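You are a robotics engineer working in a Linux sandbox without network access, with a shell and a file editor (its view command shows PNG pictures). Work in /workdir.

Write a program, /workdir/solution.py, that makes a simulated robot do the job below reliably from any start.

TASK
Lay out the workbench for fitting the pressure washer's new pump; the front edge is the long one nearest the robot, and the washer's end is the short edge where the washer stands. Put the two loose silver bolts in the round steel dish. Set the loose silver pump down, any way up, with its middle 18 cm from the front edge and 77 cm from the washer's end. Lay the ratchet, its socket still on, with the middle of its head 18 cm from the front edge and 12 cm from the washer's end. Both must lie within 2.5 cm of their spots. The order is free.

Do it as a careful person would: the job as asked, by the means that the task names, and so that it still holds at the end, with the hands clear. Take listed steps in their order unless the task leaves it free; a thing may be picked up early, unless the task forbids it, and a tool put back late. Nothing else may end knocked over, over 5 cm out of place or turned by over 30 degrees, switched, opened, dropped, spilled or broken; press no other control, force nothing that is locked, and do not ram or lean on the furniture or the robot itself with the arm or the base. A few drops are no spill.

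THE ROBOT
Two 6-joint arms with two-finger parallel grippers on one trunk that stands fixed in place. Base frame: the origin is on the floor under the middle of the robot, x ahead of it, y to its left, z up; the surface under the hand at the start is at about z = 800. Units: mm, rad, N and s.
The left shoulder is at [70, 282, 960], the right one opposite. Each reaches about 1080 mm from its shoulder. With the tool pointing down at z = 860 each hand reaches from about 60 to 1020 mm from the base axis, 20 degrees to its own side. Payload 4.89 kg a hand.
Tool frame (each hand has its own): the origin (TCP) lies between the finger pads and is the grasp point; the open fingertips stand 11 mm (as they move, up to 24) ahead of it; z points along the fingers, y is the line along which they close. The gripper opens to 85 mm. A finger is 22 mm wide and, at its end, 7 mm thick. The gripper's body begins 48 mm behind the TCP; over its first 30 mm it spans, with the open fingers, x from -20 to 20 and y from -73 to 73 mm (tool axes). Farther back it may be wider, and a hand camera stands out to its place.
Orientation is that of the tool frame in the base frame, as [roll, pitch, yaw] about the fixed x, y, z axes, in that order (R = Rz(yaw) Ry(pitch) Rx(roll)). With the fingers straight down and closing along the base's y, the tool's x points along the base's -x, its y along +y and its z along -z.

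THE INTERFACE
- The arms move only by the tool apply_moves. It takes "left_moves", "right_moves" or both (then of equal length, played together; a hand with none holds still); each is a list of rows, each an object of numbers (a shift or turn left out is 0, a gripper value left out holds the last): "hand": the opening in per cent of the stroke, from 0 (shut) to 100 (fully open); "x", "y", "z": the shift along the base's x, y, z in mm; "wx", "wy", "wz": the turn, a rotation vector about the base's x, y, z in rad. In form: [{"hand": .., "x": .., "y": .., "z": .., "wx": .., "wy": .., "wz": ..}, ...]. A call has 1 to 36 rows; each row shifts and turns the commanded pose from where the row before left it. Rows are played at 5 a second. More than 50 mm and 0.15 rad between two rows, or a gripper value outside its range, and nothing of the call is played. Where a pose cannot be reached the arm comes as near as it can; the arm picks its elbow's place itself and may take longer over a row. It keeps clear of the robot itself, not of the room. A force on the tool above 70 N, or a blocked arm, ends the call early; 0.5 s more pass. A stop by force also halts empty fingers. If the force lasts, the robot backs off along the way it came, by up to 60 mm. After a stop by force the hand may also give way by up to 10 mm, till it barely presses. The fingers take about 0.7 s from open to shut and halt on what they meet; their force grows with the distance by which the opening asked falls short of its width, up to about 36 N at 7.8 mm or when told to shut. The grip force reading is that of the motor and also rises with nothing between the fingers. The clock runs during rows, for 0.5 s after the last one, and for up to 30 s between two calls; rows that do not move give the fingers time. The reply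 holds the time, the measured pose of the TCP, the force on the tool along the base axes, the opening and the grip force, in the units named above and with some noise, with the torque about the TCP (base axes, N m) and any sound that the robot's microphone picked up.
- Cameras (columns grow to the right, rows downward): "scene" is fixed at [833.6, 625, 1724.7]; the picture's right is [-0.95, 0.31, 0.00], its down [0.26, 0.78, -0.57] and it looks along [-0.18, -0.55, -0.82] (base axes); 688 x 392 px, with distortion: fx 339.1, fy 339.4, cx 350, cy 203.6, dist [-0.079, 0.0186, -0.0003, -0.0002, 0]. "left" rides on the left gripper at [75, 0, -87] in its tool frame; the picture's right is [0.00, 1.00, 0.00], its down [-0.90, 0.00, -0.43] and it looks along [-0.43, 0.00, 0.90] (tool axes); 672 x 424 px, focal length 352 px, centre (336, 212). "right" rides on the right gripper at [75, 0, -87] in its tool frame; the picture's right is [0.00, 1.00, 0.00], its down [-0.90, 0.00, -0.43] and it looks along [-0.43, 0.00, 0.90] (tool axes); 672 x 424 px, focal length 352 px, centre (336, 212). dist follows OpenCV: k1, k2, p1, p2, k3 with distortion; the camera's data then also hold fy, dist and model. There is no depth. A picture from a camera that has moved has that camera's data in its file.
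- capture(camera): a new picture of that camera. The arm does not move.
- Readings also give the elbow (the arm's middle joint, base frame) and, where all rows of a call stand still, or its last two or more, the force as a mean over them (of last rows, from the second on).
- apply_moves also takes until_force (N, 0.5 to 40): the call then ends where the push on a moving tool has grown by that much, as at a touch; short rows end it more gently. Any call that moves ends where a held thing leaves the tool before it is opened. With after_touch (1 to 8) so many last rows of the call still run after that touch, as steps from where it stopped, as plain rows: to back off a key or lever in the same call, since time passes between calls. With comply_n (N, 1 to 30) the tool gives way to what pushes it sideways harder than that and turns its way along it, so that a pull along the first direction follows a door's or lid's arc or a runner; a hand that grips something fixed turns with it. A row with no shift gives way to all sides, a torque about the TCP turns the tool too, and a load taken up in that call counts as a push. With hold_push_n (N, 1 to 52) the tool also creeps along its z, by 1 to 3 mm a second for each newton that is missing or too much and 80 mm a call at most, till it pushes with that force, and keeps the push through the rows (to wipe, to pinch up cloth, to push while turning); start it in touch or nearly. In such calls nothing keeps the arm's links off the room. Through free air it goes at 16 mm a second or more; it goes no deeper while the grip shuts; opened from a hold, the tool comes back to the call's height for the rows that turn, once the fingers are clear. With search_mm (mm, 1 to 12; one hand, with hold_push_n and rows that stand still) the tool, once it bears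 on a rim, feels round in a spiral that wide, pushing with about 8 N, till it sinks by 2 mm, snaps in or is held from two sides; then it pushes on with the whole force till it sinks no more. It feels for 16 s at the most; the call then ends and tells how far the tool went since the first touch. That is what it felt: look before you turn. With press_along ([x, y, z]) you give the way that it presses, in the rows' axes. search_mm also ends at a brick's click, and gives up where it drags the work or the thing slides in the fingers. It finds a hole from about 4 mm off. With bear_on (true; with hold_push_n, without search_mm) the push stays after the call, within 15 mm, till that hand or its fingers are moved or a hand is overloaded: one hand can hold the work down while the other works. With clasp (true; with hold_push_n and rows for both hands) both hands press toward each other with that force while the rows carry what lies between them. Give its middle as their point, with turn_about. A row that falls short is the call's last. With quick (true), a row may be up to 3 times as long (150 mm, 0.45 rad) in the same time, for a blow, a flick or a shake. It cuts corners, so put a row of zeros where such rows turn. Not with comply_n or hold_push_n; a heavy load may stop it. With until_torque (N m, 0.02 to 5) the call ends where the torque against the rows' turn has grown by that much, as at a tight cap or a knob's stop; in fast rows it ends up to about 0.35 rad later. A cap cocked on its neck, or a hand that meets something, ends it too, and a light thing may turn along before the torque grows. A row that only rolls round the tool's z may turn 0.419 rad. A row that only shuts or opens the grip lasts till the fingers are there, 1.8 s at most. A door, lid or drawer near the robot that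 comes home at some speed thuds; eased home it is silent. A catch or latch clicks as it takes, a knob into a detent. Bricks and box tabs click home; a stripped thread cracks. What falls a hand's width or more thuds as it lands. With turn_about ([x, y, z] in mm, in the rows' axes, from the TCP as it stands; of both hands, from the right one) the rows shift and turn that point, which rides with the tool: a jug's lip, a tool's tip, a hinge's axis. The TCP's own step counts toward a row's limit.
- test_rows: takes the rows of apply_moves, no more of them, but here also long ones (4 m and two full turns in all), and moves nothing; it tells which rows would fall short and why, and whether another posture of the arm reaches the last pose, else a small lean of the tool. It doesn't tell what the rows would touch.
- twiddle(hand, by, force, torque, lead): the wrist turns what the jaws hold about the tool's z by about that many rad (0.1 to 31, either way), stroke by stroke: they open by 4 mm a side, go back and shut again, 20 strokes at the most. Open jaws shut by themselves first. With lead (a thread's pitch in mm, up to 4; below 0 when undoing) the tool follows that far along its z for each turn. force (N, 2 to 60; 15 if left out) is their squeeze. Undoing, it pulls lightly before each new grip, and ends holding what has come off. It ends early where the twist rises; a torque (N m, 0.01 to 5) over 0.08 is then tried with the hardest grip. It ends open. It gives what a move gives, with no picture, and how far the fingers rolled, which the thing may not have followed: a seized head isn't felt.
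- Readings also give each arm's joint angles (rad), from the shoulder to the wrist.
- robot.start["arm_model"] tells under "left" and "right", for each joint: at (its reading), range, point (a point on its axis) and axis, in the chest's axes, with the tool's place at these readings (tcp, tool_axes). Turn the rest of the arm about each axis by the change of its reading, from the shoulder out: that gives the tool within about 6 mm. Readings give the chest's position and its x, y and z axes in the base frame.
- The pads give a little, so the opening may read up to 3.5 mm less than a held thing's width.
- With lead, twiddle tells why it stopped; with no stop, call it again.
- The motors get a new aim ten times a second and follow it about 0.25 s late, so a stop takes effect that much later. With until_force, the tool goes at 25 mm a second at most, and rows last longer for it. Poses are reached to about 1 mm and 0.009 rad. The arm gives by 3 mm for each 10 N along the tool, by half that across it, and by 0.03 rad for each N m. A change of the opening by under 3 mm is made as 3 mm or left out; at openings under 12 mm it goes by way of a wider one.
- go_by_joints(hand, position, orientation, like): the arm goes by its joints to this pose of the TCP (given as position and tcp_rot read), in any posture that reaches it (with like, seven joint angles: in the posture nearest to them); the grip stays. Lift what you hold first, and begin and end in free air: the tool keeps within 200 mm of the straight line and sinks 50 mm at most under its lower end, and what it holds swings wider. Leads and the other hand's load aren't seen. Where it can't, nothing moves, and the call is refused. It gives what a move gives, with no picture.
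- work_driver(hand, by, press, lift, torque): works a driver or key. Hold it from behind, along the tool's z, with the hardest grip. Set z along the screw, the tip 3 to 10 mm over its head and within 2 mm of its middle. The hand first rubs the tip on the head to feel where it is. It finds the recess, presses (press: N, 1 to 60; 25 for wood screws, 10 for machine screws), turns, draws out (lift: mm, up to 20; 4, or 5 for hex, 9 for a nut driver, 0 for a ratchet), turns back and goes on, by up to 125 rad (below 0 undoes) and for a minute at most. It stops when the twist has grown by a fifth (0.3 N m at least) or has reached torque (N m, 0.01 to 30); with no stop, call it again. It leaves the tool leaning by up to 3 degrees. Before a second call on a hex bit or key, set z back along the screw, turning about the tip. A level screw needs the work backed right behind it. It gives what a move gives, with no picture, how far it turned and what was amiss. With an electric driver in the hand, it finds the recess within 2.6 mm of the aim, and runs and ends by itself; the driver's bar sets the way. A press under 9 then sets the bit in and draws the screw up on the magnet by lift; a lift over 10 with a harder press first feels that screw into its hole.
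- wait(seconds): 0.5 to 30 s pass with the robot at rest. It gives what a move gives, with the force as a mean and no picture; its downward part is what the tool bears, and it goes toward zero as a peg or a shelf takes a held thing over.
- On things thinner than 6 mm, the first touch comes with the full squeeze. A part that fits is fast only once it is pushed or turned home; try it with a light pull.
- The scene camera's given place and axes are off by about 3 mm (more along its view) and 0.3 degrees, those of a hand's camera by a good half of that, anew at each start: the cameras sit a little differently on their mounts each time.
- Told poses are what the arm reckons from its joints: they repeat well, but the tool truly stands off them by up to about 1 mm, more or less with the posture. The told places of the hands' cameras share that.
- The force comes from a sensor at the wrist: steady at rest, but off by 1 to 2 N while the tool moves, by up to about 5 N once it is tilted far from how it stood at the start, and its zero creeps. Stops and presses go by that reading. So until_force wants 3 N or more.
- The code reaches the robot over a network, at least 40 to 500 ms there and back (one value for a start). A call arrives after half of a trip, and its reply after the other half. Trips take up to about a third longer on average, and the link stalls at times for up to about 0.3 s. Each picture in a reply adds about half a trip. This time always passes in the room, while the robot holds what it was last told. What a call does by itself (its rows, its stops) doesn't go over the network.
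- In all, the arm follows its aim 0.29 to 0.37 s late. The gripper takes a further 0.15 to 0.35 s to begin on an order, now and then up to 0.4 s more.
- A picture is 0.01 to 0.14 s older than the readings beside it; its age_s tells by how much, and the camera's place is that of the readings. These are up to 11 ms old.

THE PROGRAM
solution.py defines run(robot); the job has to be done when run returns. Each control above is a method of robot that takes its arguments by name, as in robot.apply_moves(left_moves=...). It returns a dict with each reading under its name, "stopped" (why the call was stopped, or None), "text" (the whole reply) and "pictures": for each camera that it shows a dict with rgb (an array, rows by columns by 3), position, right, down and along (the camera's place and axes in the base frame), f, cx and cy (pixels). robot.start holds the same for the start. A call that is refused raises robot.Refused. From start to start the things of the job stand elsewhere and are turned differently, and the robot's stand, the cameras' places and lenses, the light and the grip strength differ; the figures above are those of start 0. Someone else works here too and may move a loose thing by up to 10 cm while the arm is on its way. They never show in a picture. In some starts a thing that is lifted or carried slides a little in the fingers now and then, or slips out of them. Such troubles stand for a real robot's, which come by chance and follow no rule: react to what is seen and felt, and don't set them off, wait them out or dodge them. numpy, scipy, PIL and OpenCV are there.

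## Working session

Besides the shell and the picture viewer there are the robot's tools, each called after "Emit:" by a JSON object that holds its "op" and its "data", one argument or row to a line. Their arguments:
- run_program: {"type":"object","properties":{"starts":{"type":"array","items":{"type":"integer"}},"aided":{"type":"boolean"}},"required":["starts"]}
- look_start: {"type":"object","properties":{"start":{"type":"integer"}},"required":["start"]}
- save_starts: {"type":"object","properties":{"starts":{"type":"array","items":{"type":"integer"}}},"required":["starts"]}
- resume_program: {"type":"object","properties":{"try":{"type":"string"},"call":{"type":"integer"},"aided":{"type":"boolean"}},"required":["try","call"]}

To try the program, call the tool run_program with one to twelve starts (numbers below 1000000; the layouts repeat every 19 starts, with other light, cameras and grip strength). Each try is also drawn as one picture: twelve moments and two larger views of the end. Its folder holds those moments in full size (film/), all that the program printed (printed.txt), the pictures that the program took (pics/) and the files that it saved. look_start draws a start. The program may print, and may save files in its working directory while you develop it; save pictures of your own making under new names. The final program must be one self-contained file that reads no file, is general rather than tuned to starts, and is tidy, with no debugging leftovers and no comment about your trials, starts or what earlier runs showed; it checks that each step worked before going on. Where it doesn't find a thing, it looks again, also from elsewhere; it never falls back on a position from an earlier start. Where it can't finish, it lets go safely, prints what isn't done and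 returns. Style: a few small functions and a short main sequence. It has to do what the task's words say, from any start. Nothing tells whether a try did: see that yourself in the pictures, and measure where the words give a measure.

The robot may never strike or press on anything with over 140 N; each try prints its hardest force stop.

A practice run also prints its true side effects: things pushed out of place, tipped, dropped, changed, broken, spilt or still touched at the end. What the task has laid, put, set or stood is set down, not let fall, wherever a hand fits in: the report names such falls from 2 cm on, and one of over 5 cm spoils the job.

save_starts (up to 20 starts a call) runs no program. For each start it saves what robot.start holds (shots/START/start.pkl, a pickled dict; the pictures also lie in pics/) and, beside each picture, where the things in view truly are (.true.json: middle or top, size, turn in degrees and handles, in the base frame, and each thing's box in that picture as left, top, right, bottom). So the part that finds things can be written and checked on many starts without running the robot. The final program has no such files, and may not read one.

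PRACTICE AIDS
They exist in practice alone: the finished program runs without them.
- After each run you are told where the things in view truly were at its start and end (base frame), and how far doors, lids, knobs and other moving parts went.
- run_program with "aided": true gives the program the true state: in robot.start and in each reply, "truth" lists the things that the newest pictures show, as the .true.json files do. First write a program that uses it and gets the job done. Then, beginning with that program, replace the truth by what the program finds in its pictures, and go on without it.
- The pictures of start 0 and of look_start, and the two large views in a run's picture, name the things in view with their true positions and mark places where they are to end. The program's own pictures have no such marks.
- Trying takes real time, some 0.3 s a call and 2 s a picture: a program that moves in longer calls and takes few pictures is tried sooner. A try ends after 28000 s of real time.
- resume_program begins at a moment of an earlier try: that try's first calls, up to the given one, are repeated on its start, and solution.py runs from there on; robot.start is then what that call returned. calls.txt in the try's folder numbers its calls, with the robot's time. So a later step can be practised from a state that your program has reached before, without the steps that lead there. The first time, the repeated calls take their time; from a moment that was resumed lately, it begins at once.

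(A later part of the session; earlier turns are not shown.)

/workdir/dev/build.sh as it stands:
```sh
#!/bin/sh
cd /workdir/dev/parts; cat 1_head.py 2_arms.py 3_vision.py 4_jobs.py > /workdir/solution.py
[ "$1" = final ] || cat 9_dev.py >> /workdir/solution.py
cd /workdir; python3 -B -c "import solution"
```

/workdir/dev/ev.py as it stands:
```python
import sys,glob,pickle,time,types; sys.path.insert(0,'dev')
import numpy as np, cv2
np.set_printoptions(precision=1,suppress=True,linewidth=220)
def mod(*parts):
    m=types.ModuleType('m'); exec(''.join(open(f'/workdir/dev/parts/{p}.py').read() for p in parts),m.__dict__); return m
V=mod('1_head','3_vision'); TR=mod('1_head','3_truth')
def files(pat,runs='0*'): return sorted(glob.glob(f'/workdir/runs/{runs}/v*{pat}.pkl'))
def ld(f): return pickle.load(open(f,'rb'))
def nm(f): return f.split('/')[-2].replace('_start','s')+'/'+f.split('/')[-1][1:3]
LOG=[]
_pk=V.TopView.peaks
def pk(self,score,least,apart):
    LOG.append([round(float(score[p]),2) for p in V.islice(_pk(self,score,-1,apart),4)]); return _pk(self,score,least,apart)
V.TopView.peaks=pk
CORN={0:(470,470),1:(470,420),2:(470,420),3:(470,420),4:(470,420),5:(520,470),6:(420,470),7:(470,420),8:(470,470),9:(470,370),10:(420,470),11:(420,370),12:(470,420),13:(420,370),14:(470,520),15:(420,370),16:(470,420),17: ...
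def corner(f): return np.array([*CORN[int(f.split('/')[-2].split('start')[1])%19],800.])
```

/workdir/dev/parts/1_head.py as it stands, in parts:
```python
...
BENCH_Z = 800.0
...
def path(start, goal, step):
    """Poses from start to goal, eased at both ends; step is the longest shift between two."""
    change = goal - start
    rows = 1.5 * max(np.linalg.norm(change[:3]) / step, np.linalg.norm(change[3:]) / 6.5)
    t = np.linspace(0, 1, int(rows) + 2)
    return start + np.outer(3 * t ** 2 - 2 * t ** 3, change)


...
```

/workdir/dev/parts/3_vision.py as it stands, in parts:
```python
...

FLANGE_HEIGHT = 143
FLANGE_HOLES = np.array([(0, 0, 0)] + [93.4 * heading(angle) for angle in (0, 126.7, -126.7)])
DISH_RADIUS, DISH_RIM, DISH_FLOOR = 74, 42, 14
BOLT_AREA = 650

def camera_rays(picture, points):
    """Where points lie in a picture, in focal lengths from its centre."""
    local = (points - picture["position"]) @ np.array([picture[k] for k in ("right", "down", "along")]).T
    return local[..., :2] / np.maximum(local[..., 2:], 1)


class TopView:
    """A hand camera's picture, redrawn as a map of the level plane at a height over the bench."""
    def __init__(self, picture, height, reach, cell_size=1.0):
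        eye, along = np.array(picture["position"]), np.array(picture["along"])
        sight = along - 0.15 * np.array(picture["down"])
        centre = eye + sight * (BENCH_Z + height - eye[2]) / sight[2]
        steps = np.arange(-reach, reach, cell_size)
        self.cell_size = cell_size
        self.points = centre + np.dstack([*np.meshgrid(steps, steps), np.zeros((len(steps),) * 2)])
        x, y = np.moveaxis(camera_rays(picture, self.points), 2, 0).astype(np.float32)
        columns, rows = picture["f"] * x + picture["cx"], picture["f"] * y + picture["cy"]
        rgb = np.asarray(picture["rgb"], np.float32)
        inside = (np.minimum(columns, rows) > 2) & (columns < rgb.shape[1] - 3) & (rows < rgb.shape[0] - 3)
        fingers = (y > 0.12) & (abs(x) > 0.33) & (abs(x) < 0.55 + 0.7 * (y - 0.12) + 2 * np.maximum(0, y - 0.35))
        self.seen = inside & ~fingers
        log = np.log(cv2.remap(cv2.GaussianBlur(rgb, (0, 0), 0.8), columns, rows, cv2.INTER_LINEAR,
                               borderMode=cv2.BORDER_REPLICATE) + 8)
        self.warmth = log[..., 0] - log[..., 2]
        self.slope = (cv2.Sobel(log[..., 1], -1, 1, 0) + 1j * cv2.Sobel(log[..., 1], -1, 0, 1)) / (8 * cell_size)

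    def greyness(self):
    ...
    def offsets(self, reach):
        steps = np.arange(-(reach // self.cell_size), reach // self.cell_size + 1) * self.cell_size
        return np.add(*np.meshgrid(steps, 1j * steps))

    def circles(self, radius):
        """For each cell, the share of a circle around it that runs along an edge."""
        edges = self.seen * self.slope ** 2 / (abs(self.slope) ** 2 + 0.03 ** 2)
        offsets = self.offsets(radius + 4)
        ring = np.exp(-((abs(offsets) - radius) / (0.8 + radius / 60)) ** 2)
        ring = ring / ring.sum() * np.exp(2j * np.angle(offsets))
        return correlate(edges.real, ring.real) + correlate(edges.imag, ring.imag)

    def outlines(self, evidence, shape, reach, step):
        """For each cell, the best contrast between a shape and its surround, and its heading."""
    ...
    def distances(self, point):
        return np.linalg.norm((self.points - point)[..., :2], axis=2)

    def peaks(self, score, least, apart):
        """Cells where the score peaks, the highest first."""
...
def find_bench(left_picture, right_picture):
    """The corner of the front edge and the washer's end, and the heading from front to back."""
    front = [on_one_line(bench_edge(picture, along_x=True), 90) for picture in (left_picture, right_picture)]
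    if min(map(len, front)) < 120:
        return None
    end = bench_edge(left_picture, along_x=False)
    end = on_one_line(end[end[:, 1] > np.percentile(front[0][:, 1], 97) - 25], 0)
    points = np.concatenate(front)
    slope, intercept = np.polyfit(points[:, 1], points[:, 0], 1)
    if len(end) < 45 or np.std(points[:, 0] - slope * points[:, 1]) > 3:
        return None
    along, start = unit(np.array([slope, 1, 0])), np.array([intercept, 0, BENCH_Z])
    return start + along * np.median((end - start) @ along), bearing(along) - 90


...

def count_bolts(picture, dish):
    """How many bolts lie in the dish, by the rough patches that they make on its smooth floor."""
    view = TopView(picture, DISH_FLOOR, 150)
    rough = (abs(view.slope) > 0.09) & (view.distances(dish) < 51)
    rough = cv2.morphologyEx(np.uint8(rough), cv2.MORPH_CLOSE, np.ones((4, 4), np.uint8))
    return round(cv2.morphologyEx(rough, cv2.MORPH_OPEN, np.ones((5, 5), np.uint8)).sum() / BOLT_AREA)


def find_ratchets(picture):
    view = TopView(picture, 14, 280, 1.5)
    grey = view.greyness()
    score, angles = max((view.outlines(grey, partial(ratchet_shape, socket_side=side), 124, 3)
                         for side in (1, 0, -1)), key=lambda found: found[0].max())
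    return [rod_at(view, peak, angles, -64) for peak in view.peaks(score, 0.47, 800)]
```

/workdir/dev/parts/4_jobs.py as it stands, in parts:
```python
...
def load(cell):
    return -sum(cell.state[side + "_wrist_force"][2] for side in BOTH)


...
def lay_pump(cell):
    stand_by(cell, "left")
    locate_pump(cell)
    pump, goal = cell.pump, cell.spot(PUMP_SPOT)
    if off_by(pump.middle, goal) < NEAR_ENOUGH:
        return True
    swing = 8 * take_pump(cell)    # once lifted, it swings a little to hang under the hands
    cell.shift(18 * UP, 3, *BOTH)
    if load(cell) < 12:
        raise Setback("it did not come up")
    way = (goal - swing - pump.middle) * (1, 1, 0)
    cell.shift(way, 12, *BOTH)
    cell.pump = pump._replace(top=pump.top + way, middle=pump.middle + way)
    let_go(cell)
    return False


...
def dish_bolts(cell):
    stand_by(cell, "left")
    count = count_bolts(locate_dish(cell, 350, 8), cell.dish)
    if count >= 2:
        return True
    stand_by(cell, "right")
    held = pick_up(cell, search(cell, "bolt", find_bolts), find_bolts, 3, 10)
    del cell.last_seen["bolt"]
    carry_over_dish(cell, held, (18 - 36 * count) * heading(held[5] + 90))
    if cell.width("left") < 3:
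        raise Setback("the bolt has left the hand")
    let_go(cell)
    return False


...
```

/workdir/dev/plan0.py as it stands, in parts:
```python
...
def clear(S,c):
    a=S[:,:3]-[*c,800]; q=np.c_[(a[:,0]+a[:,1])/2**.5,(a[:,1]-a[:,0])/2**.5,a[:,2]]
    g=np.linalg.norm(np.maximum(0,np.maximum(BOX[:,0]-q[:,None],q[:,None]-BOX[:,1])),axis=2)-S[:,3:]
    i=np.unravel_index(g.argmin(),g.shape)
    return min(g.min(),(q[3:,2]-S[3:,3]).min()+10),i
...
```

```bash
cd /workdir; cat > dev/i.py <<'E'
from ev import *
D=pickle.load(open('/workdir/dev/dish.pkl','rb'))
for size,th in ((15,0.2),(15,0.3),(17,0.25)):
    o={0:[],1:[],2:[]}
    for name,k,p,d in D:
        v=V.TopView(p,V.DISH_FLOOR,150)
        x,y=np.moveaxis(V.camera_rays(p,v.points),2,0).astype(np.float32)
        g=np.log(cv2.remap(cv2.GaussianBlur(np.float32(p['rgb']),(0,0),.8),p['f']*x+p['cx'],p['f']*y+p['cy'],cv2.INTER_LINEAR)+8)[...,1]
        dark=cv2.morphologyEx(g,cv2.MORPH_BLACKHAT,cv2.getStructuringElement(cv2.MORPH_ELLIPSE,(size,size)))
        e=np.minimum(dark/th,1)*(v.distances(d)<53)
        s,_=v.outlines(e,V.bolt_shape,42,10)
        LOG.clear(); list(v.peaks(s,2,26)); o[k].append(LOG[0][:3])
    np.set_printoptions(precision=2)
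    for k in o: print(size,th,k,np.min(o[k],0),np.max(o[k],0))
E
python3 dev/i.py
```

```text
15 0.2 0 [0.25 0.22 0.2 ] [0.43 0.37 0.31]
15 0.2 1 [0.52 0.33 0.25] [0.6  0.45 0.34]
15 0.2 2 [0.56 0.48 0.35] [0.79 0.6  0.44]
15 0.3 0 [0.25 0.22 0.2 ] [0.32 0.27 0.26]
15 0.3 1 [0.53 0.32 0.25] [0.59 0.42 0.35]
15 0.3 2 [0.53 0.49 0.34] [0.76 0.59 0.44]
17 0.25 0 [0.25 0.22 0.2 ] [0.42 0.29 0.27]
17 0.25 1 [0.51 0.32 0.25] [0.59 0.43 0.33]
17 0.25 2 [0.55 0.49 0.33] [0.77 0.59 0.42]
```

```bash
cd /workdir; python3 - <<'E'
p='dev/parts/3_vision.py'; s=open(p).read()
s=s.replace('''        self.warmth = log[..., 0] - log[..., 2]
        self.slope = (cv2.Sobel(log[..., 1], -1, 1, 0) + 1j * cv2.Sobel(log[..., 1], -1, 0, 1)) / (8 * cell_size)
''','''        self.light, self.warmth = log[..., 1], log[..., 0] - log[..., 2]
''')
s=s.replace('''        edges = self.seen * self.slope ** 2 / (abs(self.slope) ** 2 + 0.03 ** 2)
''','''        slope = (cv2.Sobel(self.light, -1, 1, 0) + 1j * cv2.Sobel(self.light, -1, 0, 1)) / (8 * self.cell_size)
        edges = self.seen * slope ** 2 / (abs(slope) ** 2 + 0.03 ** 2)
''')
a=s.index('def count_bolts'); b=s.index('def find_ratchets')
s=s[:a]+'''def count_bolts(picture, dish):
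    """How many bolts lie in the dish, by the slim dark patches that they make on its floor."""
    view = TopView(picture, DISH_FLOOR, 150)
    darkness = cv2.morphologyEx(view.light, cv2.MORPH_BLACKHAT, np.uint8(abs(view.offsets(7)) < 7.5))
    patches = np.uint8((darkness > 0.18) & (view.distances(dish) < 51))
    for operation in (cv2.MORPH_CLOSE, cv2.MORPH_OPEN):
        patches = cv2.morphologyEx(patches, operation, np.ones((5, 5)))
    return round(patches.sum() / BOLT_AREA)


'''+s[b:]
s=s.replace('BOLT_AREA = 650','BOLT_AREA = 555')
s=s.replace('np.array([intercept, 0, BENCH_Z])','np.array([intercept + FRONT_LIP, 0, BENCH_Z])')
s=s.replace('FLANGE_HEIGHT = 143','FRONT_LIP = 5    # the outline of the wood lies this far before the edge that measures begin at\nFLANGE_HEIGHT = 143')
open(p,'w').write(s)
p='dev/parts/4_jobs.py'; s=open(p).read()
s=s.replace('swing = 8 *','swing = 11 *').replace('(18 - 36 * count)','(22 - 44 * count)')
open(p,'w').write(s)
E
dev/build.sh; python3 - <<'E'
import sys; sys.path.insert(0,'/workdir/dev')
from ev import *
D=pickle.load(open('/workdir/dev/dish.pkl','rb')); V.BOLT_AREA=1
o={0:[],1:[],2:[]}
for n,k,p,d in D: o[k].append(V.count_bolts(p,d))
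print([(min(x),max(x)) for x in o.values()])
for s in (5003,20011,48157,77777,131072,250001,314159,499999,600613,777001,888888,999983): print(s,s%19,end='; ')
E
```

```text
[(0, 39), (493, 709), (975, 1344)]
5003 6; 20011 4; 48157 11; 77777 10; 131072 10; 250001 18; 314159 13; 499999 14; 600613 4; 777001 15; 888888 11; 999983 13; 
```

Emit:
{"op": "run_program", "data": {
  "starts": [5002,20011,48157,77777,131067,250001,314159,499999,600612,777001,888896,999989]
}}

```text
start 5002: the program ran to its end; ended at 308 s after 120 calls; force stops 0; side effects: none; picture: runs/014_start5002/film.png
truly, at the start (base frame, mm): pump bolt middle [895.0, 337.0, 806.0], turned -138.0 degrees; steel parts dish middle [582.0, 152.0, 821.0], turned -105.0 degrees; pump bolt middle [982.0, 367.0, 806.0], turned 30.0 degrees; new pump middle [652.0, -97.0, 869.0], turned -86.0 degrees; workbench top [932.0, -274.0, 800.0], turned -90.0 degrees; ratchet middle [1040.0, 324.0, 813.0], turned -126.0 degrees; new pump drive sleeve middle [656.0, -88.0, 921.0], turned to 35.0 degrees (shut 0.0, open 360.0); new pump inlet nut middle [564.0, -135.0, 820.0], turned to 18.8 degrees (shut 0.0, open 360.0); new pump soap barb middle [620.0, -20.0, 855.0], slid to 0.0 (shut 0.0, open 0.0); hose coupler middle [993.0, 296.0, 1169.0], turned -135.0 degrees; right washer wheel middle [935.0, 36.0, 953.0], turned to 0.0 degrees (shut 0.0, open 360.0)
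truly, at the end (base frame, mm): pump bolt middle [603.0, 155.0, 820.0], turned -136.0 degrees; steel parts dish middle [582.0, 152.0, 821.0], turned -105.0 degrees; pump bolt middle [570.0, 128.0, 820.0], turned 33.0 degrees; new pump middle [698.0, -300.0, 869.0], turned -86.0 degrees; workbench top [932.0, -274.0, 800.0], turned -90.0 degrees; ratchet middle [766.0, 390.0, 813.0], turned -153.0 degrees; new pump drive sleeve middle [701.0, -291.0, 921.0], turned to 35.0 degrees (shut 0.0, open 360.0); ratchet reverse lever middle [718.0, 350.0, 817.0], turned to -25.0 degrees (shut -25.0, open 25.0); socket middle [686.0, 370.0, 817.0], turned -153.0 degrees; new pump inlet nut middle [610.0, -338.0, 820.0], turned to 32.2 degrees (shut 0.0, open 360.0); right washer wheel middle [935.0, 36.0, 953.0], turned to 0.0 degrees (shut 0.0, open 360.0); extension bar middle [802.0, -500.0, 807.0], turned 2.0 degrees; old pump inlet nut middle [1066.0, 203.0, 876.0], turned to -0.0 degrees (shut 0.0, open 360.0); spanner middle [650.0, -550.0, 804.0], turned -90.0 degrees; socket middle [915.0, -342.0, 813.0], turned -75.0 degrees; socket middle [915.0, -270.0, 813.0], turned -115.0 degrees
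truly, parts that move: new pump drive sleeve turns from 0 (shut) to 360 (open) degrees: 35 at the start, 35 to 35 on the way, 35 at the end; new pump inlet nut turns from 0 (shut) to 360 (open) degrees: 18.8 at the start, 18.8 to 32.2 on the way, 32.2 at the end; new pump soap barb slides from 0 (shut) to 0 (open) mm: 0 at the start, 0 to 0 on the way, 0 at the end; right washer wheel turns from 0 (shut) to 360 (open) degrees: 0 at the start, 0 to 0 on the way, 0 at the end; fuel tank slides from 0 (shut) to 0 (open) mm: -0 at the start, -0 to -0 on the way, -0 at the end; old pump inlet nut turns from 0 (shut) to 360 (open) degrees: -0 at the start, -0 to -0 on the way, -0 at the end; oil filler neck slides from 0 (shut) to 0 (open) mm: -0 at the start, -0 to -0 on the way, -0 at the end; ratchet reverse lever turns from -25 (shut) to 25 (open) degrees: -25 at the start, -25 to -25 on the way, -25 at the end
The workbench is laid out.

start 20011: the program ran to its end; ended at 298 s after 119 calls; force stops 0; side effects: none; picture: runs/014_start20011/film.png
truly, at the start (base frame, mm): pump bolt middle [845.0, 287.0, 806.0], turned -138.0 degrees; steel parts dish middle [577.0, 18.0, 821.0], turned -11.0 degrees; pump bolt middle [932.0, 317.0, 806.0], turned 30.0 degrees; new pump middle [596.0, -222.0, 869.0], turned -86.0 degrees; workbench top [882.0, -324.0, 800.0], turned -90.0 degrees; ratchet middle [990.0, 274.0, 813.0], turned -126.0 degrees; new pump drive sleeve middle [599.0, -213.0, 921.0], turned to 35.0 degrees (shut 0.0, open 360.0); socket middle [865.0, -320.0, 813.0], turned -115.0 degrees; socket middle [869.0, -356.0, 813.0], turned -95.0 degrees; socket middle [865.0, -392.0, 813.0], turned -75.0 degrees; socket middle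 [869.0, -428.0, 813.0], turned -55.0 degrees; extension bar middle [752.0, -550.0, 807.0], turned 2.0 degrees; right washer wheel middle [885.0, -14.0, 953.0], turned to 0.0 degrees (shut 0.0, open 360.0); spanner middle [600.0, -600.0, 804.0], turned -90.0 degrees; hose coupler middle [943.0, 246.0, 1169.0], turned -135.0 degrees
truly, at the end (base frame, mm): pump bolt middle [601.0, 16.0, 820.0], turned -135.0 degrees; steel parts dish middle [577.0, 18.0, 821.0], turned -11.0 degrees; pump bolt middle [566.0, -7.0, 820.0], turned 34.0 degrees; new pump middle [651.0, -342.0, 868.0], turned -84.0 degrees; workbench top [882.0, -324.0, 800.0], turned -90.0 degrees; ratchet middle [708.0, 342.0, 813.0], turned -149.0 degrees; new pump drive sleeve middle [661.0, -329.0, 919.0], turned to 35.0 degrees (shut 0.0, open 360.0); ratchet reverse lever middle [663.0, 298.0, 817.0], turned to -25.0 degrees (shut -25.0, open 25.0); socket middle [630.0, 315.0, 817.0], turned -149.0 degrees; hose coupler middle [943.0, 246.0, 1169.0], turned -135.0 degrees; new pump inlet nut middle [559.0, -385.0, 832.0], turned to 31.2 degrees (shut 0.0, open 360.0); right washer wheel middle [885.0, -14.0, 953.0], turned to 0.0 degrees (shut 0.0, open 360.0); extension bar middle [752.0, -550.0, 807.0], turned 2.0 degrees; fuel tank middle [1020.0, 128.0, 1192.0], slid to -0.0 (shut 0.0, open 0.0); spanner middle [600.0, -600.0, 804.0], turned -90.0 degrees; old pump inlet nut middle [1016.0, 153.0, 876.0], turned to -0.0 degrees (shut 0.0, open 360.0)
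truly, parts that move: new pump drive sleeve turns from 0 (shut) to 360 (open) degrees: 35 at the start, 35 to 35 on the way, 35 at the end; right washer wheel turns from 0 (shut) to 360 (open) degrees: 0 at the start, 0 to 0 on the way, 0 at the end; new pump inlet nut turns from 0 (shut) to 360 (open) degrees: 18.7 at the start, 18.7 to 31.2 on the way, 31.2 at the end; fuel tank slides from 0 (shut) to 0 (open) mm: -0 at the start, -0 to -0 on the way, -0 at the end; old pump inlet nut turns from 0 (shut) to 360 (open) degrees: -0 at the start, -0 to -0 on the way, -0 at the end; new pump soap barb slides from 0 (shut) to 0 (open) mm: 0 at the start, 0 to 0 on the way, 0 at the end; left washer wheel turns from 0 (shut) to 360 (open) degrees: 0 at the start, 0 to 0 on the way, 0 at the end; choke lever turns from -25 (shut) to 25 (open) degrees: 25 at the start, 25 to 25 on the way, 25 at the end
The workbench is laid out.

start 48157: the program ran to its end; ended at 331 s after 120 calls; force stops 0; side effects: none; picture: runs/014_start48157/film.png
truly, at the start (base frame, mm): pump bolt middle [795.0, 238.0, 806.0], turned -138.0 degrees; steel parts dish middle [524.0, 21.0, 821.0], turned -21.0 degrees; pump bolt middle [882.0, 267.0, 806.0], turned 30.0 degrees; new pump middle [621.0, -256.0, 869.0], turned -86.0 degrees; workbench top [832.0, -374.0, 800.0], turned -90.0 degrees; ratchet middle [940.0, 224.0, 813.0], turned -126.0 degrees; new pump drive sleeve middle [624.0, -247.0, 921.0], turned to 35.0 degrees (shut 0.0, open 360.0); new pump inlet nut middle [533.0, -294.0, 820.0], turned to 18.7 degrees (shut 0.0, open 360.0); new pump soap barb middle [589.0, -179.0, 855.0], slid to 0.0 (shut 0.0, open 0.0); hose coupler middle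 [893.0, 196.0, 1169.0], turned -135.0 degrees; socket middle [815.0, -370.0, 813.0], turned -115.0 degrees; socket middle [819.0, -406.0, 813.0], turned -95.0 degrees; socket middle [815.0, -442.0, 813.0], turned -75.0 degrees; extension bar middle [702.0, -600.0, 807.0], turned 2.0 degrees; socket middle [819.0, -478.0, 813.0], turned -55.0 degrees; right washer wheel middle [835.0, -64.0, 953.0], turned to 0.0 degrees (shut 0.0, open 360.0)
truly, at the end (base frame, mm): pump bolt middle [544.0, 24.0, 820.0], turned -136.0 degrees; steel parts dish middle [524.0, 21.0, 821.0], turned -21.0 degrees; pump bolt middle [511.0, -3.0, 820.0], turned 33.0 degrees; new pump middle [605.0, -388.0, 868.0], turned -85.0 degrees; workbench top [832.0, -374.0, 800.0], turned -90.0 degrees; ratchet middle [658.0, 297.0, 813.0], turned -149.0 degrees; new pump drive sleeve middle [615.0, -376.0, 919.0], turned to 35.0 degrees (shut 0.0, open 360.0); ratchet reverse lever middle [613.0, 254.0, 817.0], turned to -25.0 degrees (shut -25.0, open 25.0); socket middle [579.0, 271.0, 817.0], turned -149.0 degrees; hose coupler middle [893.0, 196.0, 1169.0], turned -135.0 degrees; new pump inlet nut middle [512.0, -429.0, 832.0], turned to 30.8 degrees (shut 0.0, open 360.0); right washer wheel middle [835.0, -64.0, 953.0], turned to 0.0 degrees (shut 0.0, open 360.0); extension bar middle [702.0, -600.0, 807.0], turned 2.0 degrees; fuel tank middle [970.0, 78.0, 1192.0], slid to -0.0 (shut 0.0, open 0.0); spanner middle [550.0, -650.0, 804.0], turned -90.0 degrees; socket middle [815.0, -370.0, 813.0], turned -115.0 degrees
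truly, parts that move: new pump drive sleeve turns from 0 (shut) to 360 (open) degrees: 35 at the start, 35 to 35 on the way, 35 at the end; new pump inlet nut turns from 0 (shut) to 360 (open) degrees: 18.7 at the start, 18.7 to 30.8 on the way, 30.8 at the end; new pump soap barb slides from 0 (shut) to 0 (open) mm: 0 at the start, 0 to 0 on the way, 0 at the end; right washer wheel turns from 0 (shut) to 360 (open) degrees: 0 at the start, 0 to 0 on the way, 0 at the end; fuel tank slides from 0 (shut) to 0 (open) mm: -0 at the start, -0 to -0 on the way, -0 at the end; left washer wheel turns from 0 (shut) to 360 (open) degrees: 0 at the start, 0 to 0 on the way, 0 at the end; ratchet reverse lever turns from -25 (shut) to 25 (open) degrees: -25 at the start, -25 to -25 on the way, -25 at the end; old pump inlet nut turns from 0 (shut) to 360 (open) degrees: -0 at the start, -0 to -0 on the way, -0 at the end
The workbench is laid out.

start 77777: the program ran to its end; ended at 328 s after 120 calls; force stops 0; side effects: none; picture: runs/014_start77777/film.png
truly, at the start (base frame, mm): pump bolt middle [795.0, 338.0, 806.0], turned -138.0 degrees; steel parts dish middle [542.0, 158.0, 821.0], turned 164.0 degrees; pump bolt middle [882.0, 367.0, 806.0], turned 30.0 degrees; new pump middle [510.0, -52.0, 869.0], turned -86.0 degrees; workbench top [832.0, -274.0, 800.0], turned -90.0 degrees; ratchet middle [940.0, 324.0, 813.0], turned -126.0 degrees; new pump drive sleeve middle [513.0, -43.0, 921.0], turned to 35.0 degrees (shut 0.0, open 360.0); new pump inlet nut middle [422.0, -90.0, 820.0], turned to 18.8 degrees (shut 0.0, open 360.0); hose coupler middle [893.0, 296.0, 1169.0], turned -135.0 degrees; right washer wheel middle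 [835.0, 36.0, 953.0], turned to 0.0 degrees (shut 0.0, open 360.0); socket middle [878.0, 269.0, 817.0], turned -126.0 degrees; socket middle [815.0, -270.0, 813.0], turned -115.0 degrees; socket middle [819.0, -306.0, 813.0], turned -95.0 degrees
truly, at the end (base frame, mm): pump bolt middle [564.0, 159.0, 820.0], turned -135.0 degrees; steel parts dish middle [542.0, 158.0, 821.0], turned 164.0 degrees; pump bolt middle [530.0, 135.0, 820.0], turned 33.0 degrees; new pump middle [604.0, -292.0, 868.0], turned -86.0 degrees; workbench top [832.0, -274.0, 800.0], turned -90.0 degrees; ratchet middle [665.0, 388.0, 813.0], turned -154.0 degrees; new pump drive sleeve middle [614.0, -280.0, 919.0], turned to 35.0 degrees (shut 0.0, open 360.0); ratchet reverse lever middle [616.0, 348.0, 817.0], turned to -25.0 degrees (shut -25.0, open 25.0); socket middle [584.0, 368.0, 817.0], turned -154.0 degrees; hose coupler middle [893.0, 296.0, 1169.0], turned -135.0 degrees; new pump inlet nut middle [510.0, -331.0, 832.0], turned to 31.1 degrees (shut 0.0, open 360.0); right washer wheel middle [835.0, 36.0, 953.0], turned to 0.0 degrees (shut 0.0, open 360.0); fuel tank middle [970.0, 178.0, 1192.0], slid to -0.0 (shut 0.0, open 0.0); extension bar middle [702.0, -500.0, 807.0], turned 2.0 degrees; spanner middle [550.0, -550.0, 804.0], turned -90.0 degrees; old pump inlet nut middle [966.0, 203.0, 876.0], turned to -0.0 degrees (shut 0.0, open 360.0)
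truly, parts that move: new pump drive sleeve turns from 0 (shut) to 360 (open) degrees: 35 at the start, 35 to 35 on the way, 35 at the end; new pump inlet nut turns from 0 (shut) to 360 (open) degrees: 18.8 at the start, 18.7 to 31.1 on the way, 31.1 at the end; right washer wheel turns from 0 (shut) to 360 (open) degrees: 0 at the start, 0 to 0 on the way, 0 at the end; fuel tank slides from 0 (shut) to 0 (open) mm: -0 at the start, -0 to -0 on the way, -0 at the end; new pump soap barb slides from 0 (shut) to 0 (open) mm: 0 at the start, 0 to 0 on the way, 0 at the end; old pump inlet nut turns from 0 (shut) to 360 (open) degrees: -0 at the start, -0 to -0 on the way, -0 at the end; left engine lug slides from 0 (shut) to 0 (open) mm: 0 at the start, 0 to 0 on the way, 0 at the end; ratchet reverse lever turns from -25 (shut) to 25 (open) degrees: -25 at the start, -25 to -25 on the way, -25 at the end
The workbench is laid out.

start 131067: the program ran to its end; ended at 298 s after 117 calls; force stops 0; side effects: none; picture: runs/014_start131067/film.png
truly, at the start (base frame, mm): pump bolt middle [895.0, 337.0, 806.0], turned -138.0 degrees; steel parts dish middle [582.0, 152.0, 821.0], turned -105.0 degrees; pump bolt middle [982.0, 367.0, 806.0], turned 30.0 degrees; new pump middle [652.0, -97.0, 869.0], turned -86.0 degrees; workbench top [932.0, -274.0, 800.0], turned -90.0 degrees; ratchet middle [1040.0, 324.0, 813.0], turned -126.0 degrees; new pump drive sleeve middle [656.0, -88.0, 921.0], turned to 35.0 degrees (shut 0.0, open 360.0); new pump inlet nut middle [564.0, -135.0, 820.0], turned to 18.8 degrees (shut 0.0, open 360.0); new pump soap barb middle [620.0, -20.0, 855.0], slid to 0.0 (shut 0.0, open 0.0); socket middle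 [915.0, -270.0, 813.0], turned -115.0 degrees; socket middle [919.0, -306.0, 813.0], turned -95.0 degrees; extension bar middle [802.0, -500.0, 807.0], turned 2.0 degrees; socket middle [915.0, -342.0, 813.0], turned -75.0 degrees; socket middle [919.0, -378.0, 813.0], turned -55.0 degrees; spanner middle [650.0, -550.0, 804.0], turned -90.0 degrees; right washer wheel middle [935.0, 36.0, 953.0], turned to 0.0 degrees (shut 0.0, open 360.0)
truly, at the end (base frame, mm): pump bolt middle [606.0, 157.0, 820.0], turned -135.0 degrees; steel parts dish middle [582.0, 152.0, 821.0], turned -105.0 degrees; pump bolt middle [574.0, 130.0, 820.0], turned 34.0 degrees; new pump middle [692.0, -295.0, 869.0], turned -86.0 degrees; workbench top [932.0, -274.0, 800.0], turned -90.0 degrees; ratchet middle [762.0, 386.0, 813.0], turned -153.0 degrees; new pump drive sleeve middle [695.0, -287.0, 922.0], turned to 35.0 degrees (shut 0.0, open 360.0); ratchet reverse lever middle [714.0, 346.0, 817.0], turned to -25.0 degrees (shut -25.0, open 25.0); socket middle [682.0, 366.0, 817.0], turned -153.0 degrees; hose coupler middle [993.0, 296.0, 1169.0], turned -135.0 degrees; new pump inlet nut middle [605.0, -334.0, 818.0], turned to 30.6 degrees (shut 0.0, open 360.0); right washer wheel middle [935.0, 36.0, 953.0], turned to 0.0 degrees (shut 0.0, open 360.0); extension bar middle [802.0, -500.0, 807.0], turned 2.0 degrees; fuel tank middle [1070.0, 178.0, 1192.0], slid to -0.0 (shut 0.0, open 0.0); spanner middle [650.0, -550.0, 804.0], turned -90.0 degrees; old pump inlet nut middle [1066.0, 203.0, 876.0], turned to -0.0 degrees (shut 0.0, open 360.0)
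truly, parts that move: new pump drive sleeve turns from 0 (shut) to 360 (open) degrees: 35 at the start, 35 to 35 on the way, 35 at the end; new pump inlet nut turns from 0 (shut) to 360 (open) degrees: 18.8 at the start, 18.8 to 30.6 on the way, 30.6 at the end; new pump soap barb slides from 0 (shut) to 0 (open) mm: 0 at the start, 0 to 0 on the way, 0 at the end; right washer wheel turns from 0 (shut) to 360 (open) degrees: 0 at the start, 0 to 0 on the way, 0 at the end; fuel tank slides from 0 (shut) to 0 (open) mm: -0 at the start, -0 to -0 on the way, -0 at the end; old pump inlet nut turns from 0 (shut) to 360 (open) degrees: -0 at the start, -0 to -0 on the way, -0 at the end; left washer wheel turns from 0 (shut) to 360 (open) degrees: 0 at the start, 0 to 0 on the way, 0 at the end; ratchet reverse lever turns from -25 (shut) to 25 (open) degrees: -25 at the start, -25 to -25 on the way, -25 at the end
The workbench is laid out.

start 250001: the program ran to its end; ended at 305 s after 119 calls; force stops 0; side effects: none; picture: runs/014_start250001/film.png
truly, at the start (base frame, mm): pump bolt middle [845.0, 287.0, 806.0], turned -138.0 degrees; steel parts dish middle [607.0, 69.0, 821.0], turned 23.0 degrees; pump bolt middle [932.0, 317.0, 806.0], turned 30.0 degrees; new pump middle [559.0, -127.0, 869.0], turned -86.0 degrees; workbench top [882.0, -324.0, 800.0], turned -90.0 degrees; ratchet middle [990.0, 274.0, 813.0], turned -126.0 degrees; new pump drive sleeve middle [563.0, -118.0, 921.0], turned to 35.0 degrees (shut 0.0, open 360.0); new pump inlet nut middle [471.0, -165.0, 820.0], turned to 17.9 degrees (shut 0.0, open 360.0); new pump soap barb middle [527.0, -50.0, 855.0], slid to 0.0 (shut 0.0, open 0.0); hose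 coupler middle [943.0, 246.0, 1169.0], turned -135.0 degrees; right washer wheel middle [885.0, -14.0, 953.0], turned to 0.0 degrees (shut 0.0, open 360.0); socket middle [928.0, 219.0, 817.0], turned -126.0 degrees; socket middle [865.0, -320.0, 813.0], turned -115.0 degrees; socket middle [869.0, -356.0, 813.0], turned -95.0 degrees; extension bar middle [752.0, -550.0, 807.0], turned 2.0 degrees; spanner middle [600.0, -600.0, 804.0], turned -90.0 degrees
truly, at the end (base frame, mm): pump bolt middle [632.0, 70.0, 820.0], turned -135.0 degrees; steel parts dish middle [607.0, 69.0, 821.0], turned 23.0 degrees; pump bolt middle [600.0, 47.0, 820.0], turned 34.0 degrees; new pump middle [654.0, -346.0, 868.0], turned -84.0 degrees; workbench top [882.0, -324.0, 800.0], turned -90.0 degrees; ratchet middle [718.0, 339.0, 813.0], turned -154.0 degrees; new pump drive sleeve middle [664.0, -334.0, 919.0], turned to 35.0 degrees (shut 0.0, open 360.0); ratchet reverse lever middle [670.0, 299.0, 817.0], turned to -25.0 degrees (shut -25.0, open 25.0); socket middle [638.0, 319.0, 817.0], turned -154.0 degrees; hose coupler middle [943.0, 246.0, 1169.0], turned -135.0 degrees; new pump inlet nut middle [561.0, -388.0, 832.0], turned to 31.6 degrees (shut 0.0, open 360.0); right washer wheel middle [885.0, -14.0, 953.0], turned to 0.0 degrees (shut 0.0, open 360.0); fuel tank middle [1020.0, 128.0, 1192.0], slid to -0.0 (shut 0.0, open 0.0); extension bar middle [752.0, -550.0, 807.0], turned 2.0 degrees; spanner middle [600.0, -600.0, 804.0], turned -90.0 degrees; socket middle [865.0, -392.0, 813.0], turned -75.0 degrees
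truly, parts that move: new pump drive sleeve turns from 0 (shut) to 360 (open) degrees: 35 at the start, 35 to 35 on the way, 35 at the end; new pump inlet nut turns from 0 (shut) to 360 (open) degrees: 17.9 at the start, 17.9 to 31.6 on the way, 31.6 at the end; new pump soap barb slides from 0 (shut) to 0 (open) mm: 0 at the start, 0 to 0 on the way, 0 at the end; right washer wheel turns from 0 (shut) to 360 (open) degrees: 0 at the start, 0 to 0 on the way, 0 at the end; fuel tank slides from 0 (shut) to 0 (open) mm: -0 at the start, -0 to -0 on the way, -0 at the end; left washer wheel turns from 0 (shut) to 360 (open) degrees: 0 at the start, 0 to 0 on the way, 0 at the end; choke lever turns from -25 (shut) to 25 (open) degrees: 25 at the start, 25 to 25 on the way, 25 at the end; fuel valve turns from -25 (shut) to 25 (open) degrees: -25 at the start, -25 to -25 on the way, -25 at the end
The workbench is laid out.

start 314159: the program ran to its end; ended at 322 s after 121 calls; force stops 0; side effects: none; picture: runs/014_start314159/film.png
truly, at the start (base frame, mm): pump bolt middle [795.0, 238.0, 806.0], turned -138.0 degrees; steel parts dish middle [568.0, -14.0, 821.0], turned 100.0 degrees; pump bolt middle [882.0, 268.0, 806.0], turned 30.0 degrees; new pump middle [540.0, -197.0, 869.0], turned -86.0 degrees; workbench top [833.0, -373.0, 800.0], turned -90.0 degrees; ratchet middle [940.0, 224.0, 813.0], turned -126.0 degrees; new pump drive sleeve middle [544.0, -188.0, 921.0], turned to 35.0 degrees (shut 0.0, open 360.0); hose coupler middle [893.0, 196.0, 1169.0], turned -135.0 degrees; socket middle [815.0, -370.0, 813.0], turned -115.0 degrees; socket middle [819.0, -406.0, 813.0], turned -95.0 degrees; socket middle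 [815.0, -442.0, 813.0], turned -75.0 degrees; socket middle [819.0, -478.0, 813.0], turned -55.0 degrees; extension bar middle [702.0, -600.0, 807.0], turned 2.0 degrees; socket middle [878.0, 170.0, 817.0], turned -126.0 degrees; spanner middle [550.0, -650.0, 804.0], turned -90.0 degrees; fuel tank middle [970.0, 78.0, 1192.0], slid to -0.0 (shut 0.0, open 0.0)
truly, at the end (base frame, mm): pump bolt middle [587.0, -15.0, 820.0], turned -136.0 degrees; steel parts dish middle [568.0, -14.0, 821.0], turned 100.0 degrees; pump bolt middle [556.0, -38.0, 820.0], turned 34.0 degrees; new pump middle [604.0, -400.0, 868.0], turned -84.0 degrees; workbench top [833.0, -373.0, 800.0], turned -90.0 degrees; ratchet middle [661.0, 288.0, 813.0], turned -154.0 degrees; new pump drive sleeve middle [613.0, -387.0, 919.0], turned to 35.0 degrees (shut 0.0, open 360.0); ratchet reverse lever middle [613.0, 248.0, 817.0], turned to -25.0 degrees (shut -25.0, open 25.0); socket middle [581.0, 268.0, 817.0], turned -154.0 degrees; hose coupler middle [893.0, 196.0, 1169.0], turned -135.0 degrees; new pump inlet nut middle [511.0, -442.0, 832.0], turned to 31.1 degrees (shut 0.0, open 360.0); right washer wheel middle [835.0, -63.0, 953.0], turned to 0.0 degrees (shut 0.0, open 360.0); extension bar middle [702.0, -600.0, 807.0], turned 2.0 degrees; fuel tank middle [970.0, 78.0, 1192.0], slid to -0.0 (shut 0.0, open 0.0); spanner middle [550.0, -650.0, 804.0], turned -90.0 degrees; socket middle [815.0, -442.0, 813.0], turned -75.0 degrees
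truly, parts that move: new pump drive sleeve turns from 0 (shut) to 360 (open) degrees: 35 at the start, 35 to 35 on the way, 35 at the end; fuel tank slides from 0 (shut) to 0 (open) mm: -0 at the start, -0 to -0 on the way, -0 at the end; right washer wheel turns from 0 (shut) to 360 (open) degrees: 0 at the start, 0 to 0 on the way, 0 at the end; new pump inlet nut turns from 0 (shut) to 360 (open) degrees: 18.7 at the start, 18.7 to 31.1 on the way, 31.1 at the end; new pump soap barb slides from 0 (shut) to 0 (open) mm: 0 at the start, 0 to 0 on the way, 0 at the end; left washer wheel turns from 0 (shut) to 360 (open) degrees: 0 at the start, 0 to 0 on the way, 0 at the end; choke lever turns from -25 (shut) to 25 (open) degrees: 25 at the start, 25 to 25 on the way, 25 at the end; fuel valve turns from -25 (shut) to 25 (open) degrees: -25 at the start, -25 to -25 on the way, -25 at the end
The workbench is laid out.

start 499999: the program ran to its end; ended at 313 s after 121 calls; force stops 0; side effects: none; picture: runs/014_start499999/film.png
truly, at the start (base frame, mm): pump bolt middle [845.0, 388.0, 806.0], turned -138.0 degrees; steel parts dish middle [623.0, 130.0, 821.0], turned 99.0 degrees; pump bolt middle [932.0, 418.0, 806.0], turned 30.0 degrees; new pump middle [595.0, -106.0, 869.0], turned -86.0 degrees; workbench top [883.0, -223.0, 800.0], turned -90.0 degrees; ratchet middle [990.0, 374.0, 813.0], turned -126.0 degrees; new pump drive sleeve middle [599.0, -97.0, 921.0], turned to 35.0 degrees (shut 0.0, open 360.0); new pump soap barb middle [563.0, -29.0, 855.0], slid to 0.0 (shut 0.0, open 0.0); new pump inlet nut middle [507.0, -144.0, 820.0], turned to 18.8 degrees (shut 0.0, open 360.0); right washer wheel middle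 [885.0, 87.0, 953.0], turned to 0.0 degrees (shut 0.0, open 360.0)
truly, at the end (base frame, mm): pump bolt middle [643.0, 128.0, 820.0], turned -136.0 degrees; steel parts dish middle [623.0, 130.0, 821.0], turned 99.0 degrees; pump bolt middle [610.0, 101.0, 820.0], turned 33.0 degrees; new pump middle [652.0, -241.0, 868.0], turned -83.0 degrees; workbench top [883.0, -223.0, 800.0], turned -90.0 degrees; ratchet middle [711.0, 439.0, 813.0], turned -154.0 degrees; new pump drive sleeve middle [661.0, -229.0, 919.0], turned to 35.0 degrees (shut 0.0, open 360.0); ratchet reverse lever middle [663.0, 399.0, 817.0], turned to -25.0 degrees (shut -25.0, open 25.0); socket middle [631.0, 419.0, 817.0], turned -154.0 degrees; hose coupler middle [943.0, 346.0, 1169.0], turned -135.0 degrees; new pump inlet nut middle [560.0, -285.0, 832.0], turned to 31.4 degrees (shut 0.0, open 360.0); right washer wheel middle [885.0, 87.0, 953.0], turned to 0.0 degrees (shut 0.0, open 360.0); fuel tank middle [1020.0, 228.0, 1192.0], slid to -0.0 (shut 0.0, open 0.0); extension bar middle [752.0, -450.0, 807.0], turned 2.0 degrees; old pump inlet nut middle [1016.0, 253.0, 876.0], turned to -0.0 degrees (shut 0.0, open 360.0); spanner middle [600.0, -500.0, 804.0], turned -90.0 degrees
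truly, parts that move: new pump drive sleeve turns from 0 (shut) to 360 (open) degrees: 35 at the start, 35 to 35 on the way, 35 at the end; new pump soap barb slides from 0 (shut) to 0 (open) mm: 0 at the start, 0 to 0 on the way, 0 at the end; new pump inlet nut turns from 0 (shut) to 360 (open) degrees: 18.8 at the start, 18.8 to 31.4 on the way, 31.4 at the end; right washer wheel turns from 0 (shut) to 360 (open) degrees: 0 at the start, 0 to 0 on the way, 0 at the end; fuel tank slides from 0 (shut) to 0 (open) mm: -0 at the start, -0 to -0 on the way, -0 at the end; old pump inlet nut turns from 0 (shut) to 360 (open) degrees: -0 at the start, -0 to -0 on the way, -0 at the end; left engine lug slides from 0 (shut) to 0 (open) mm: 0 at the start, 0 to 0 on the way, 0 at the end; ratchet reverse lever turns from -25 (shut) to 25 (open) degrees: -25 at the start, -25 to -25 on the way, -25 at the end
The workbench is laid out.

start 600612: the program ran to its end; ended at 315 s after 121 calls; force stops 0; side effects: none; picture: runs/014_start600612/film.png
truly, at the start (base frame, mm): pump bolt middle [845.0, 287.0, 806.0], turned -138.0 degrees; steel parts dish middle [563.0, 87.0, 821.0], turned -110.0 degrees; pump bolt middle [932.0, 317.0, 806.0], turned 30.0 degrees; new pump middle [602.0, -185.0, 869.0], turned -86.0 degrees; workbench top [882.0, -324.0, 800.0], turned -90.0 degrees; ratchet middle [990.0, 274.0, 813.0], turned -126.0 degrees; new pump drive sleeve middle [605.0, -176.0, 921.0], turned to 35.0 degrees (shut 0.0, open 360.0); new pump inlet nut middle [514.0, -223.0, 820.0], turned to 18.8 degrees (shut 0.0, open 360.0); hose coupler middle [943.0, 246.0, 1169.0], turned -135.0 degrees; socket middle [865.0, -320.0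, 813.0], turned -115.0 degrees; right washer wheel middle [885.0, -14.0, 953.0], turned to 0.0 degrees (shut 0.0, open 360.0); socket middle [869.0, -356.0, 813.0], turned -95.0 degrees; socket middle [928.0, 219.0, 817.0], turned -126.0 degrees; socket middle [865.0, -392.0, 813.0], turned -75.0 degrees; socket middle [869.0, -428.0, 813.0], turned -55.0 degrees; extension bar middle [752.0, -550.0, 807.0], turned 2.0 degrees
truly, at the end (base frame, mm): pump bolt middle [581.0, 88.0, 820.0], turned -136.0 degrees; steel parts dish middle [563.0, 87.0, 821.0], turned -110.0 degrees; pump bolt middle [545.0, 63.0, 820.0], turned 34.0 degrees; new pump middle [654.0, -344.0, 868.0], turned -86.0 degrees; workbench top [882.0, -324.0, 800.0], turned -90.0 degrees; ratchet middle [715.0, 343.0, 813.0], turned -154.0 degrees; new pump drive sleeve middle [665.0, -332.0, 919.0], turned to 35.0 degrees (shut 0.0, open 360.0); ratchet reverse lever middle [667.0, 304.0, 817.0], turned to -25.0 degrees (shut -25.0, open 25.0); socket middle [635.0, 324.0, 817.0], turned -154.0 degrees; hose coupler middle [943.0, 246.0, 1169.0], turned -135.0 degrees; new pump inlet nut middle [560.0, -383.0, 832.0], turned to 31.4 degrees (shut 0.0, open 360.0); right washer wheel middle [885.0, -14.0, 953.0], turned to 0.0 degrees (shut 0.0, open 360.0); extension bar middle [752.0, -550.0, 807.0], turned 2.0 degrees; fuel tank middle [1020.0, 128.0, 1192.0], slid to -0.0 (shut 0.0, open 0.0); spanner middle [600.0, -600.0, 804.0], turned -90.0 degrees; socket middle [865.0, -320.0, 813.0], turned -115.0 degrees
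truly, parts that move: new pump drive sleeve turns from 0 (shut) to 360 (open) degrees: 35 at the start, 35 to 35 on the way, 35 at the end; new pump inlet nut turns from 0 (shut) to 360 (open) degrees: 18.8 at the start, 18.8 to 31.4 on the way, 31.4 at the end; right washer wheel turns from 0 (shut) to 360 (open) degrees: 0 at the start, 0 to 0 on the way, 0 at the end; fuel tank slides from 0 (shut) to 0 (open) mm: -0 at the start, -0 to -0 on the way, -0 at the end; new pump soap barb slides from 0 (shut) to 0 (open) mm: 0 at the start, 0 to 0 on the way, 0 at the end; left engine lug slides from 0 (shut) to 0 (open) mm: 0 at the start, 0 to 0 on the way, 0 at the end; left washer wheel turns from 0 (shut) to 360 (open) degrees: 0 at the start, 0 to 0 on the way, 0 at the end; choke lever turns from -25 (shut) to 25 (open) degrees: 25 at the start, 25 to 25 on the way, 25 at the end
The workbench is laid out.

start 777001: the program ran to its end; ended at 307 s after 122 calls; force stops 0; side effects: none; picture: runs/014_start777001/film.png
truly, at the start (base frame, mm): pump bolt middle [795.0, 238.0, 806.0], turned -138.0 degrees; steel parts dish middle [486.0, 27.0, 821.0], turned -157.0 degrees; pump bolt middle [882.0, 268.0, 806.0], turned 30.0 degrees; new pump middle [531.0, -176.0, 869.0], turned -86.0 degrees; workbench top [833.0, -373.0, 800.0], turned -90.0 degrees; ratchet middle [940.0, 224.0, 813.0], turned -126.0 degrees; new pump drive sleeve middle [535.0, -167.0, 921.0], turned to 35.0 degrees (shut 0.0, open 360.0); new pump inlet nut middle [443.0, -214.0, 820.0], turned to 18.7 degrees (shut 0.0, open 360.0); new pump soap barb middle [499.0, -99.0, 855.0], slid to 0.0 (shut 0.0, open 0.0); hose coupler middle [893.0, 196.0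, 1169.0], turned -135.0 degrees; socket middle [815.0, -370.0, 813.0], turned -115.0 degrees; socket middle [819.0, -406.0, 813.0], turned -95.0 degrees; right washer wheel middle [835.0, -63.0, 953.0], turned to 0.0 degrees (shut 0.0, open 360.0); socket middle [815.0, -442.0, 813.0], turned -75.0 degrees; extension bar middle [702.0, -600.0, 807.0], turned 2.0 degrees; socket middle [819.0, -478.0, 813.0], turned -55.0 degrees
truly, at the end (base frame, mm): steel parts dish middle [486.0, 27.0, 821.0], turned -157.0 degrees; pump bolt middle [476.0, 1.0, 820.0], turned 34.0 degrees; new pump middle [604.0, -401.0, 868.0], turned -85.0 degrees; workbench top [833.0, -373.0, 800.0], turned -90.0 degrees; ratchet middle [657.0, 294.0, 813.0], turned -149.0 degrees; new pump drive sleeve middle [614.0, -389.0, 919.0], turned to 35.0 degrees (shut 0.0, open 360.0); ratchet reverse lever middle [612.0, 250.0, 817.0], turned to -25.0 degrees (shut -25.0, open 25.0); socket middle [579.0, 267.0, 817.0], turned -149.0 degrees; hose coupler middle [893.0, 196.0, 1169.0], turned -135.0 degrees; new pump inlet nut middle [511.0, -442.0, 832.0], turned to 31.0 degrees (shut 0.0, open 360.0); right washer wheel middle [835.0, -63.0, 953.0], turned to 0.0 degrees (shut 0.0, open 360.0); extension bar middle [702.0, -600.0, 807.0], turned 2.0 degrees; fuel tank middle [970.0, 78.0, 1192.0], slid to -0.0 (shut 0.0, open 0.0); spanner middle [550.0, -650.0, 804.0], turned -90.0 degrees; socket middle [815.0, -442.0, 813.0], turned -75.0 degrees; socket middle [815.0, -370.0, 813.0], turned -115.0 degrees
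truly, parts that move: new pump drive sleeve turns from 0 (shut) to 360 (open) degrees: 35 at the start, 35 to 35 on the way, 35 at the end; new pump inlet nut turns from 0 (shut) to 360 (open) degrees: 18.7 at the start, 18.7 to 31 on the way, 31 at the end; new pump soap barb slides from 0 (shut) to 0 (open) mm: 0 at the start, 0 to 0 on the way, 0 at the end; right washer wheel turns from 0 (shut) to 360 (open) degrees: 0 at the start, 0 to 0 on the way, 0 at the end; fuel tank slides from 0 (shut) to 0 (open) mm: -0 at the start, -0 to -0 on the way, -0 at the end; engine switch turns from 0 (shut) to 90 (open) degrees: 0 at the start, 0 to 0 on the way, 0 at the end; choke lever turns from -25 (shut) to 25 (open) degrees: 25 at the start, 25 to 25 on the way, 25 at the end; fuel valve turns from -25 (shut) to 25 (open) degrees: -25 at the start, -25 to -25 on the way, -25 at the end
The workbench is laid out.

start 888896: the program ran to its end; ended at 319 s after 119 calls; force stops 0; side effects: none; picture: runs/014_start888896/film.png
truly, at the start (base frame, mm): pump bolt middle [845.0, 338.0, 806.0], turned -138.0 degrees; steel parts dish middle [615.0, 124.0, 821.0], turned 89.0 degrees; pump bolt middle [932.0, 368.0, 806.0], turned 30.0 degrees; new pump middle [560.0, -65.0, 868.0], turned -83.0 degrees; workbench top [883.0, -273.0, 800.0], turned -90.0 degrees; ratchet middle [990.0, 324.0, 813.0], turned -126.0 degrees; new pump drive sleeve middle [569.0, -52.0, 919.0], turned to 35.0 degrees (shut 0.0, open 360.0); new pump inlet nut middle [468.0, -108.0, 832.0], turned to 16.7 degrees (shut 0.0, open 360.0); new pump soap barb middle [525.0, 11.0, 852.0], slid to 0.0 (shut 0.0, open 0.0); right washer wheel middle [885.0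, 37.0, 953.0], turned to 0.0 degrees (shut 0.0, open 360.0); hose coupler middle [943.0, 296.0, 1169.0], turned -135.0 degrees
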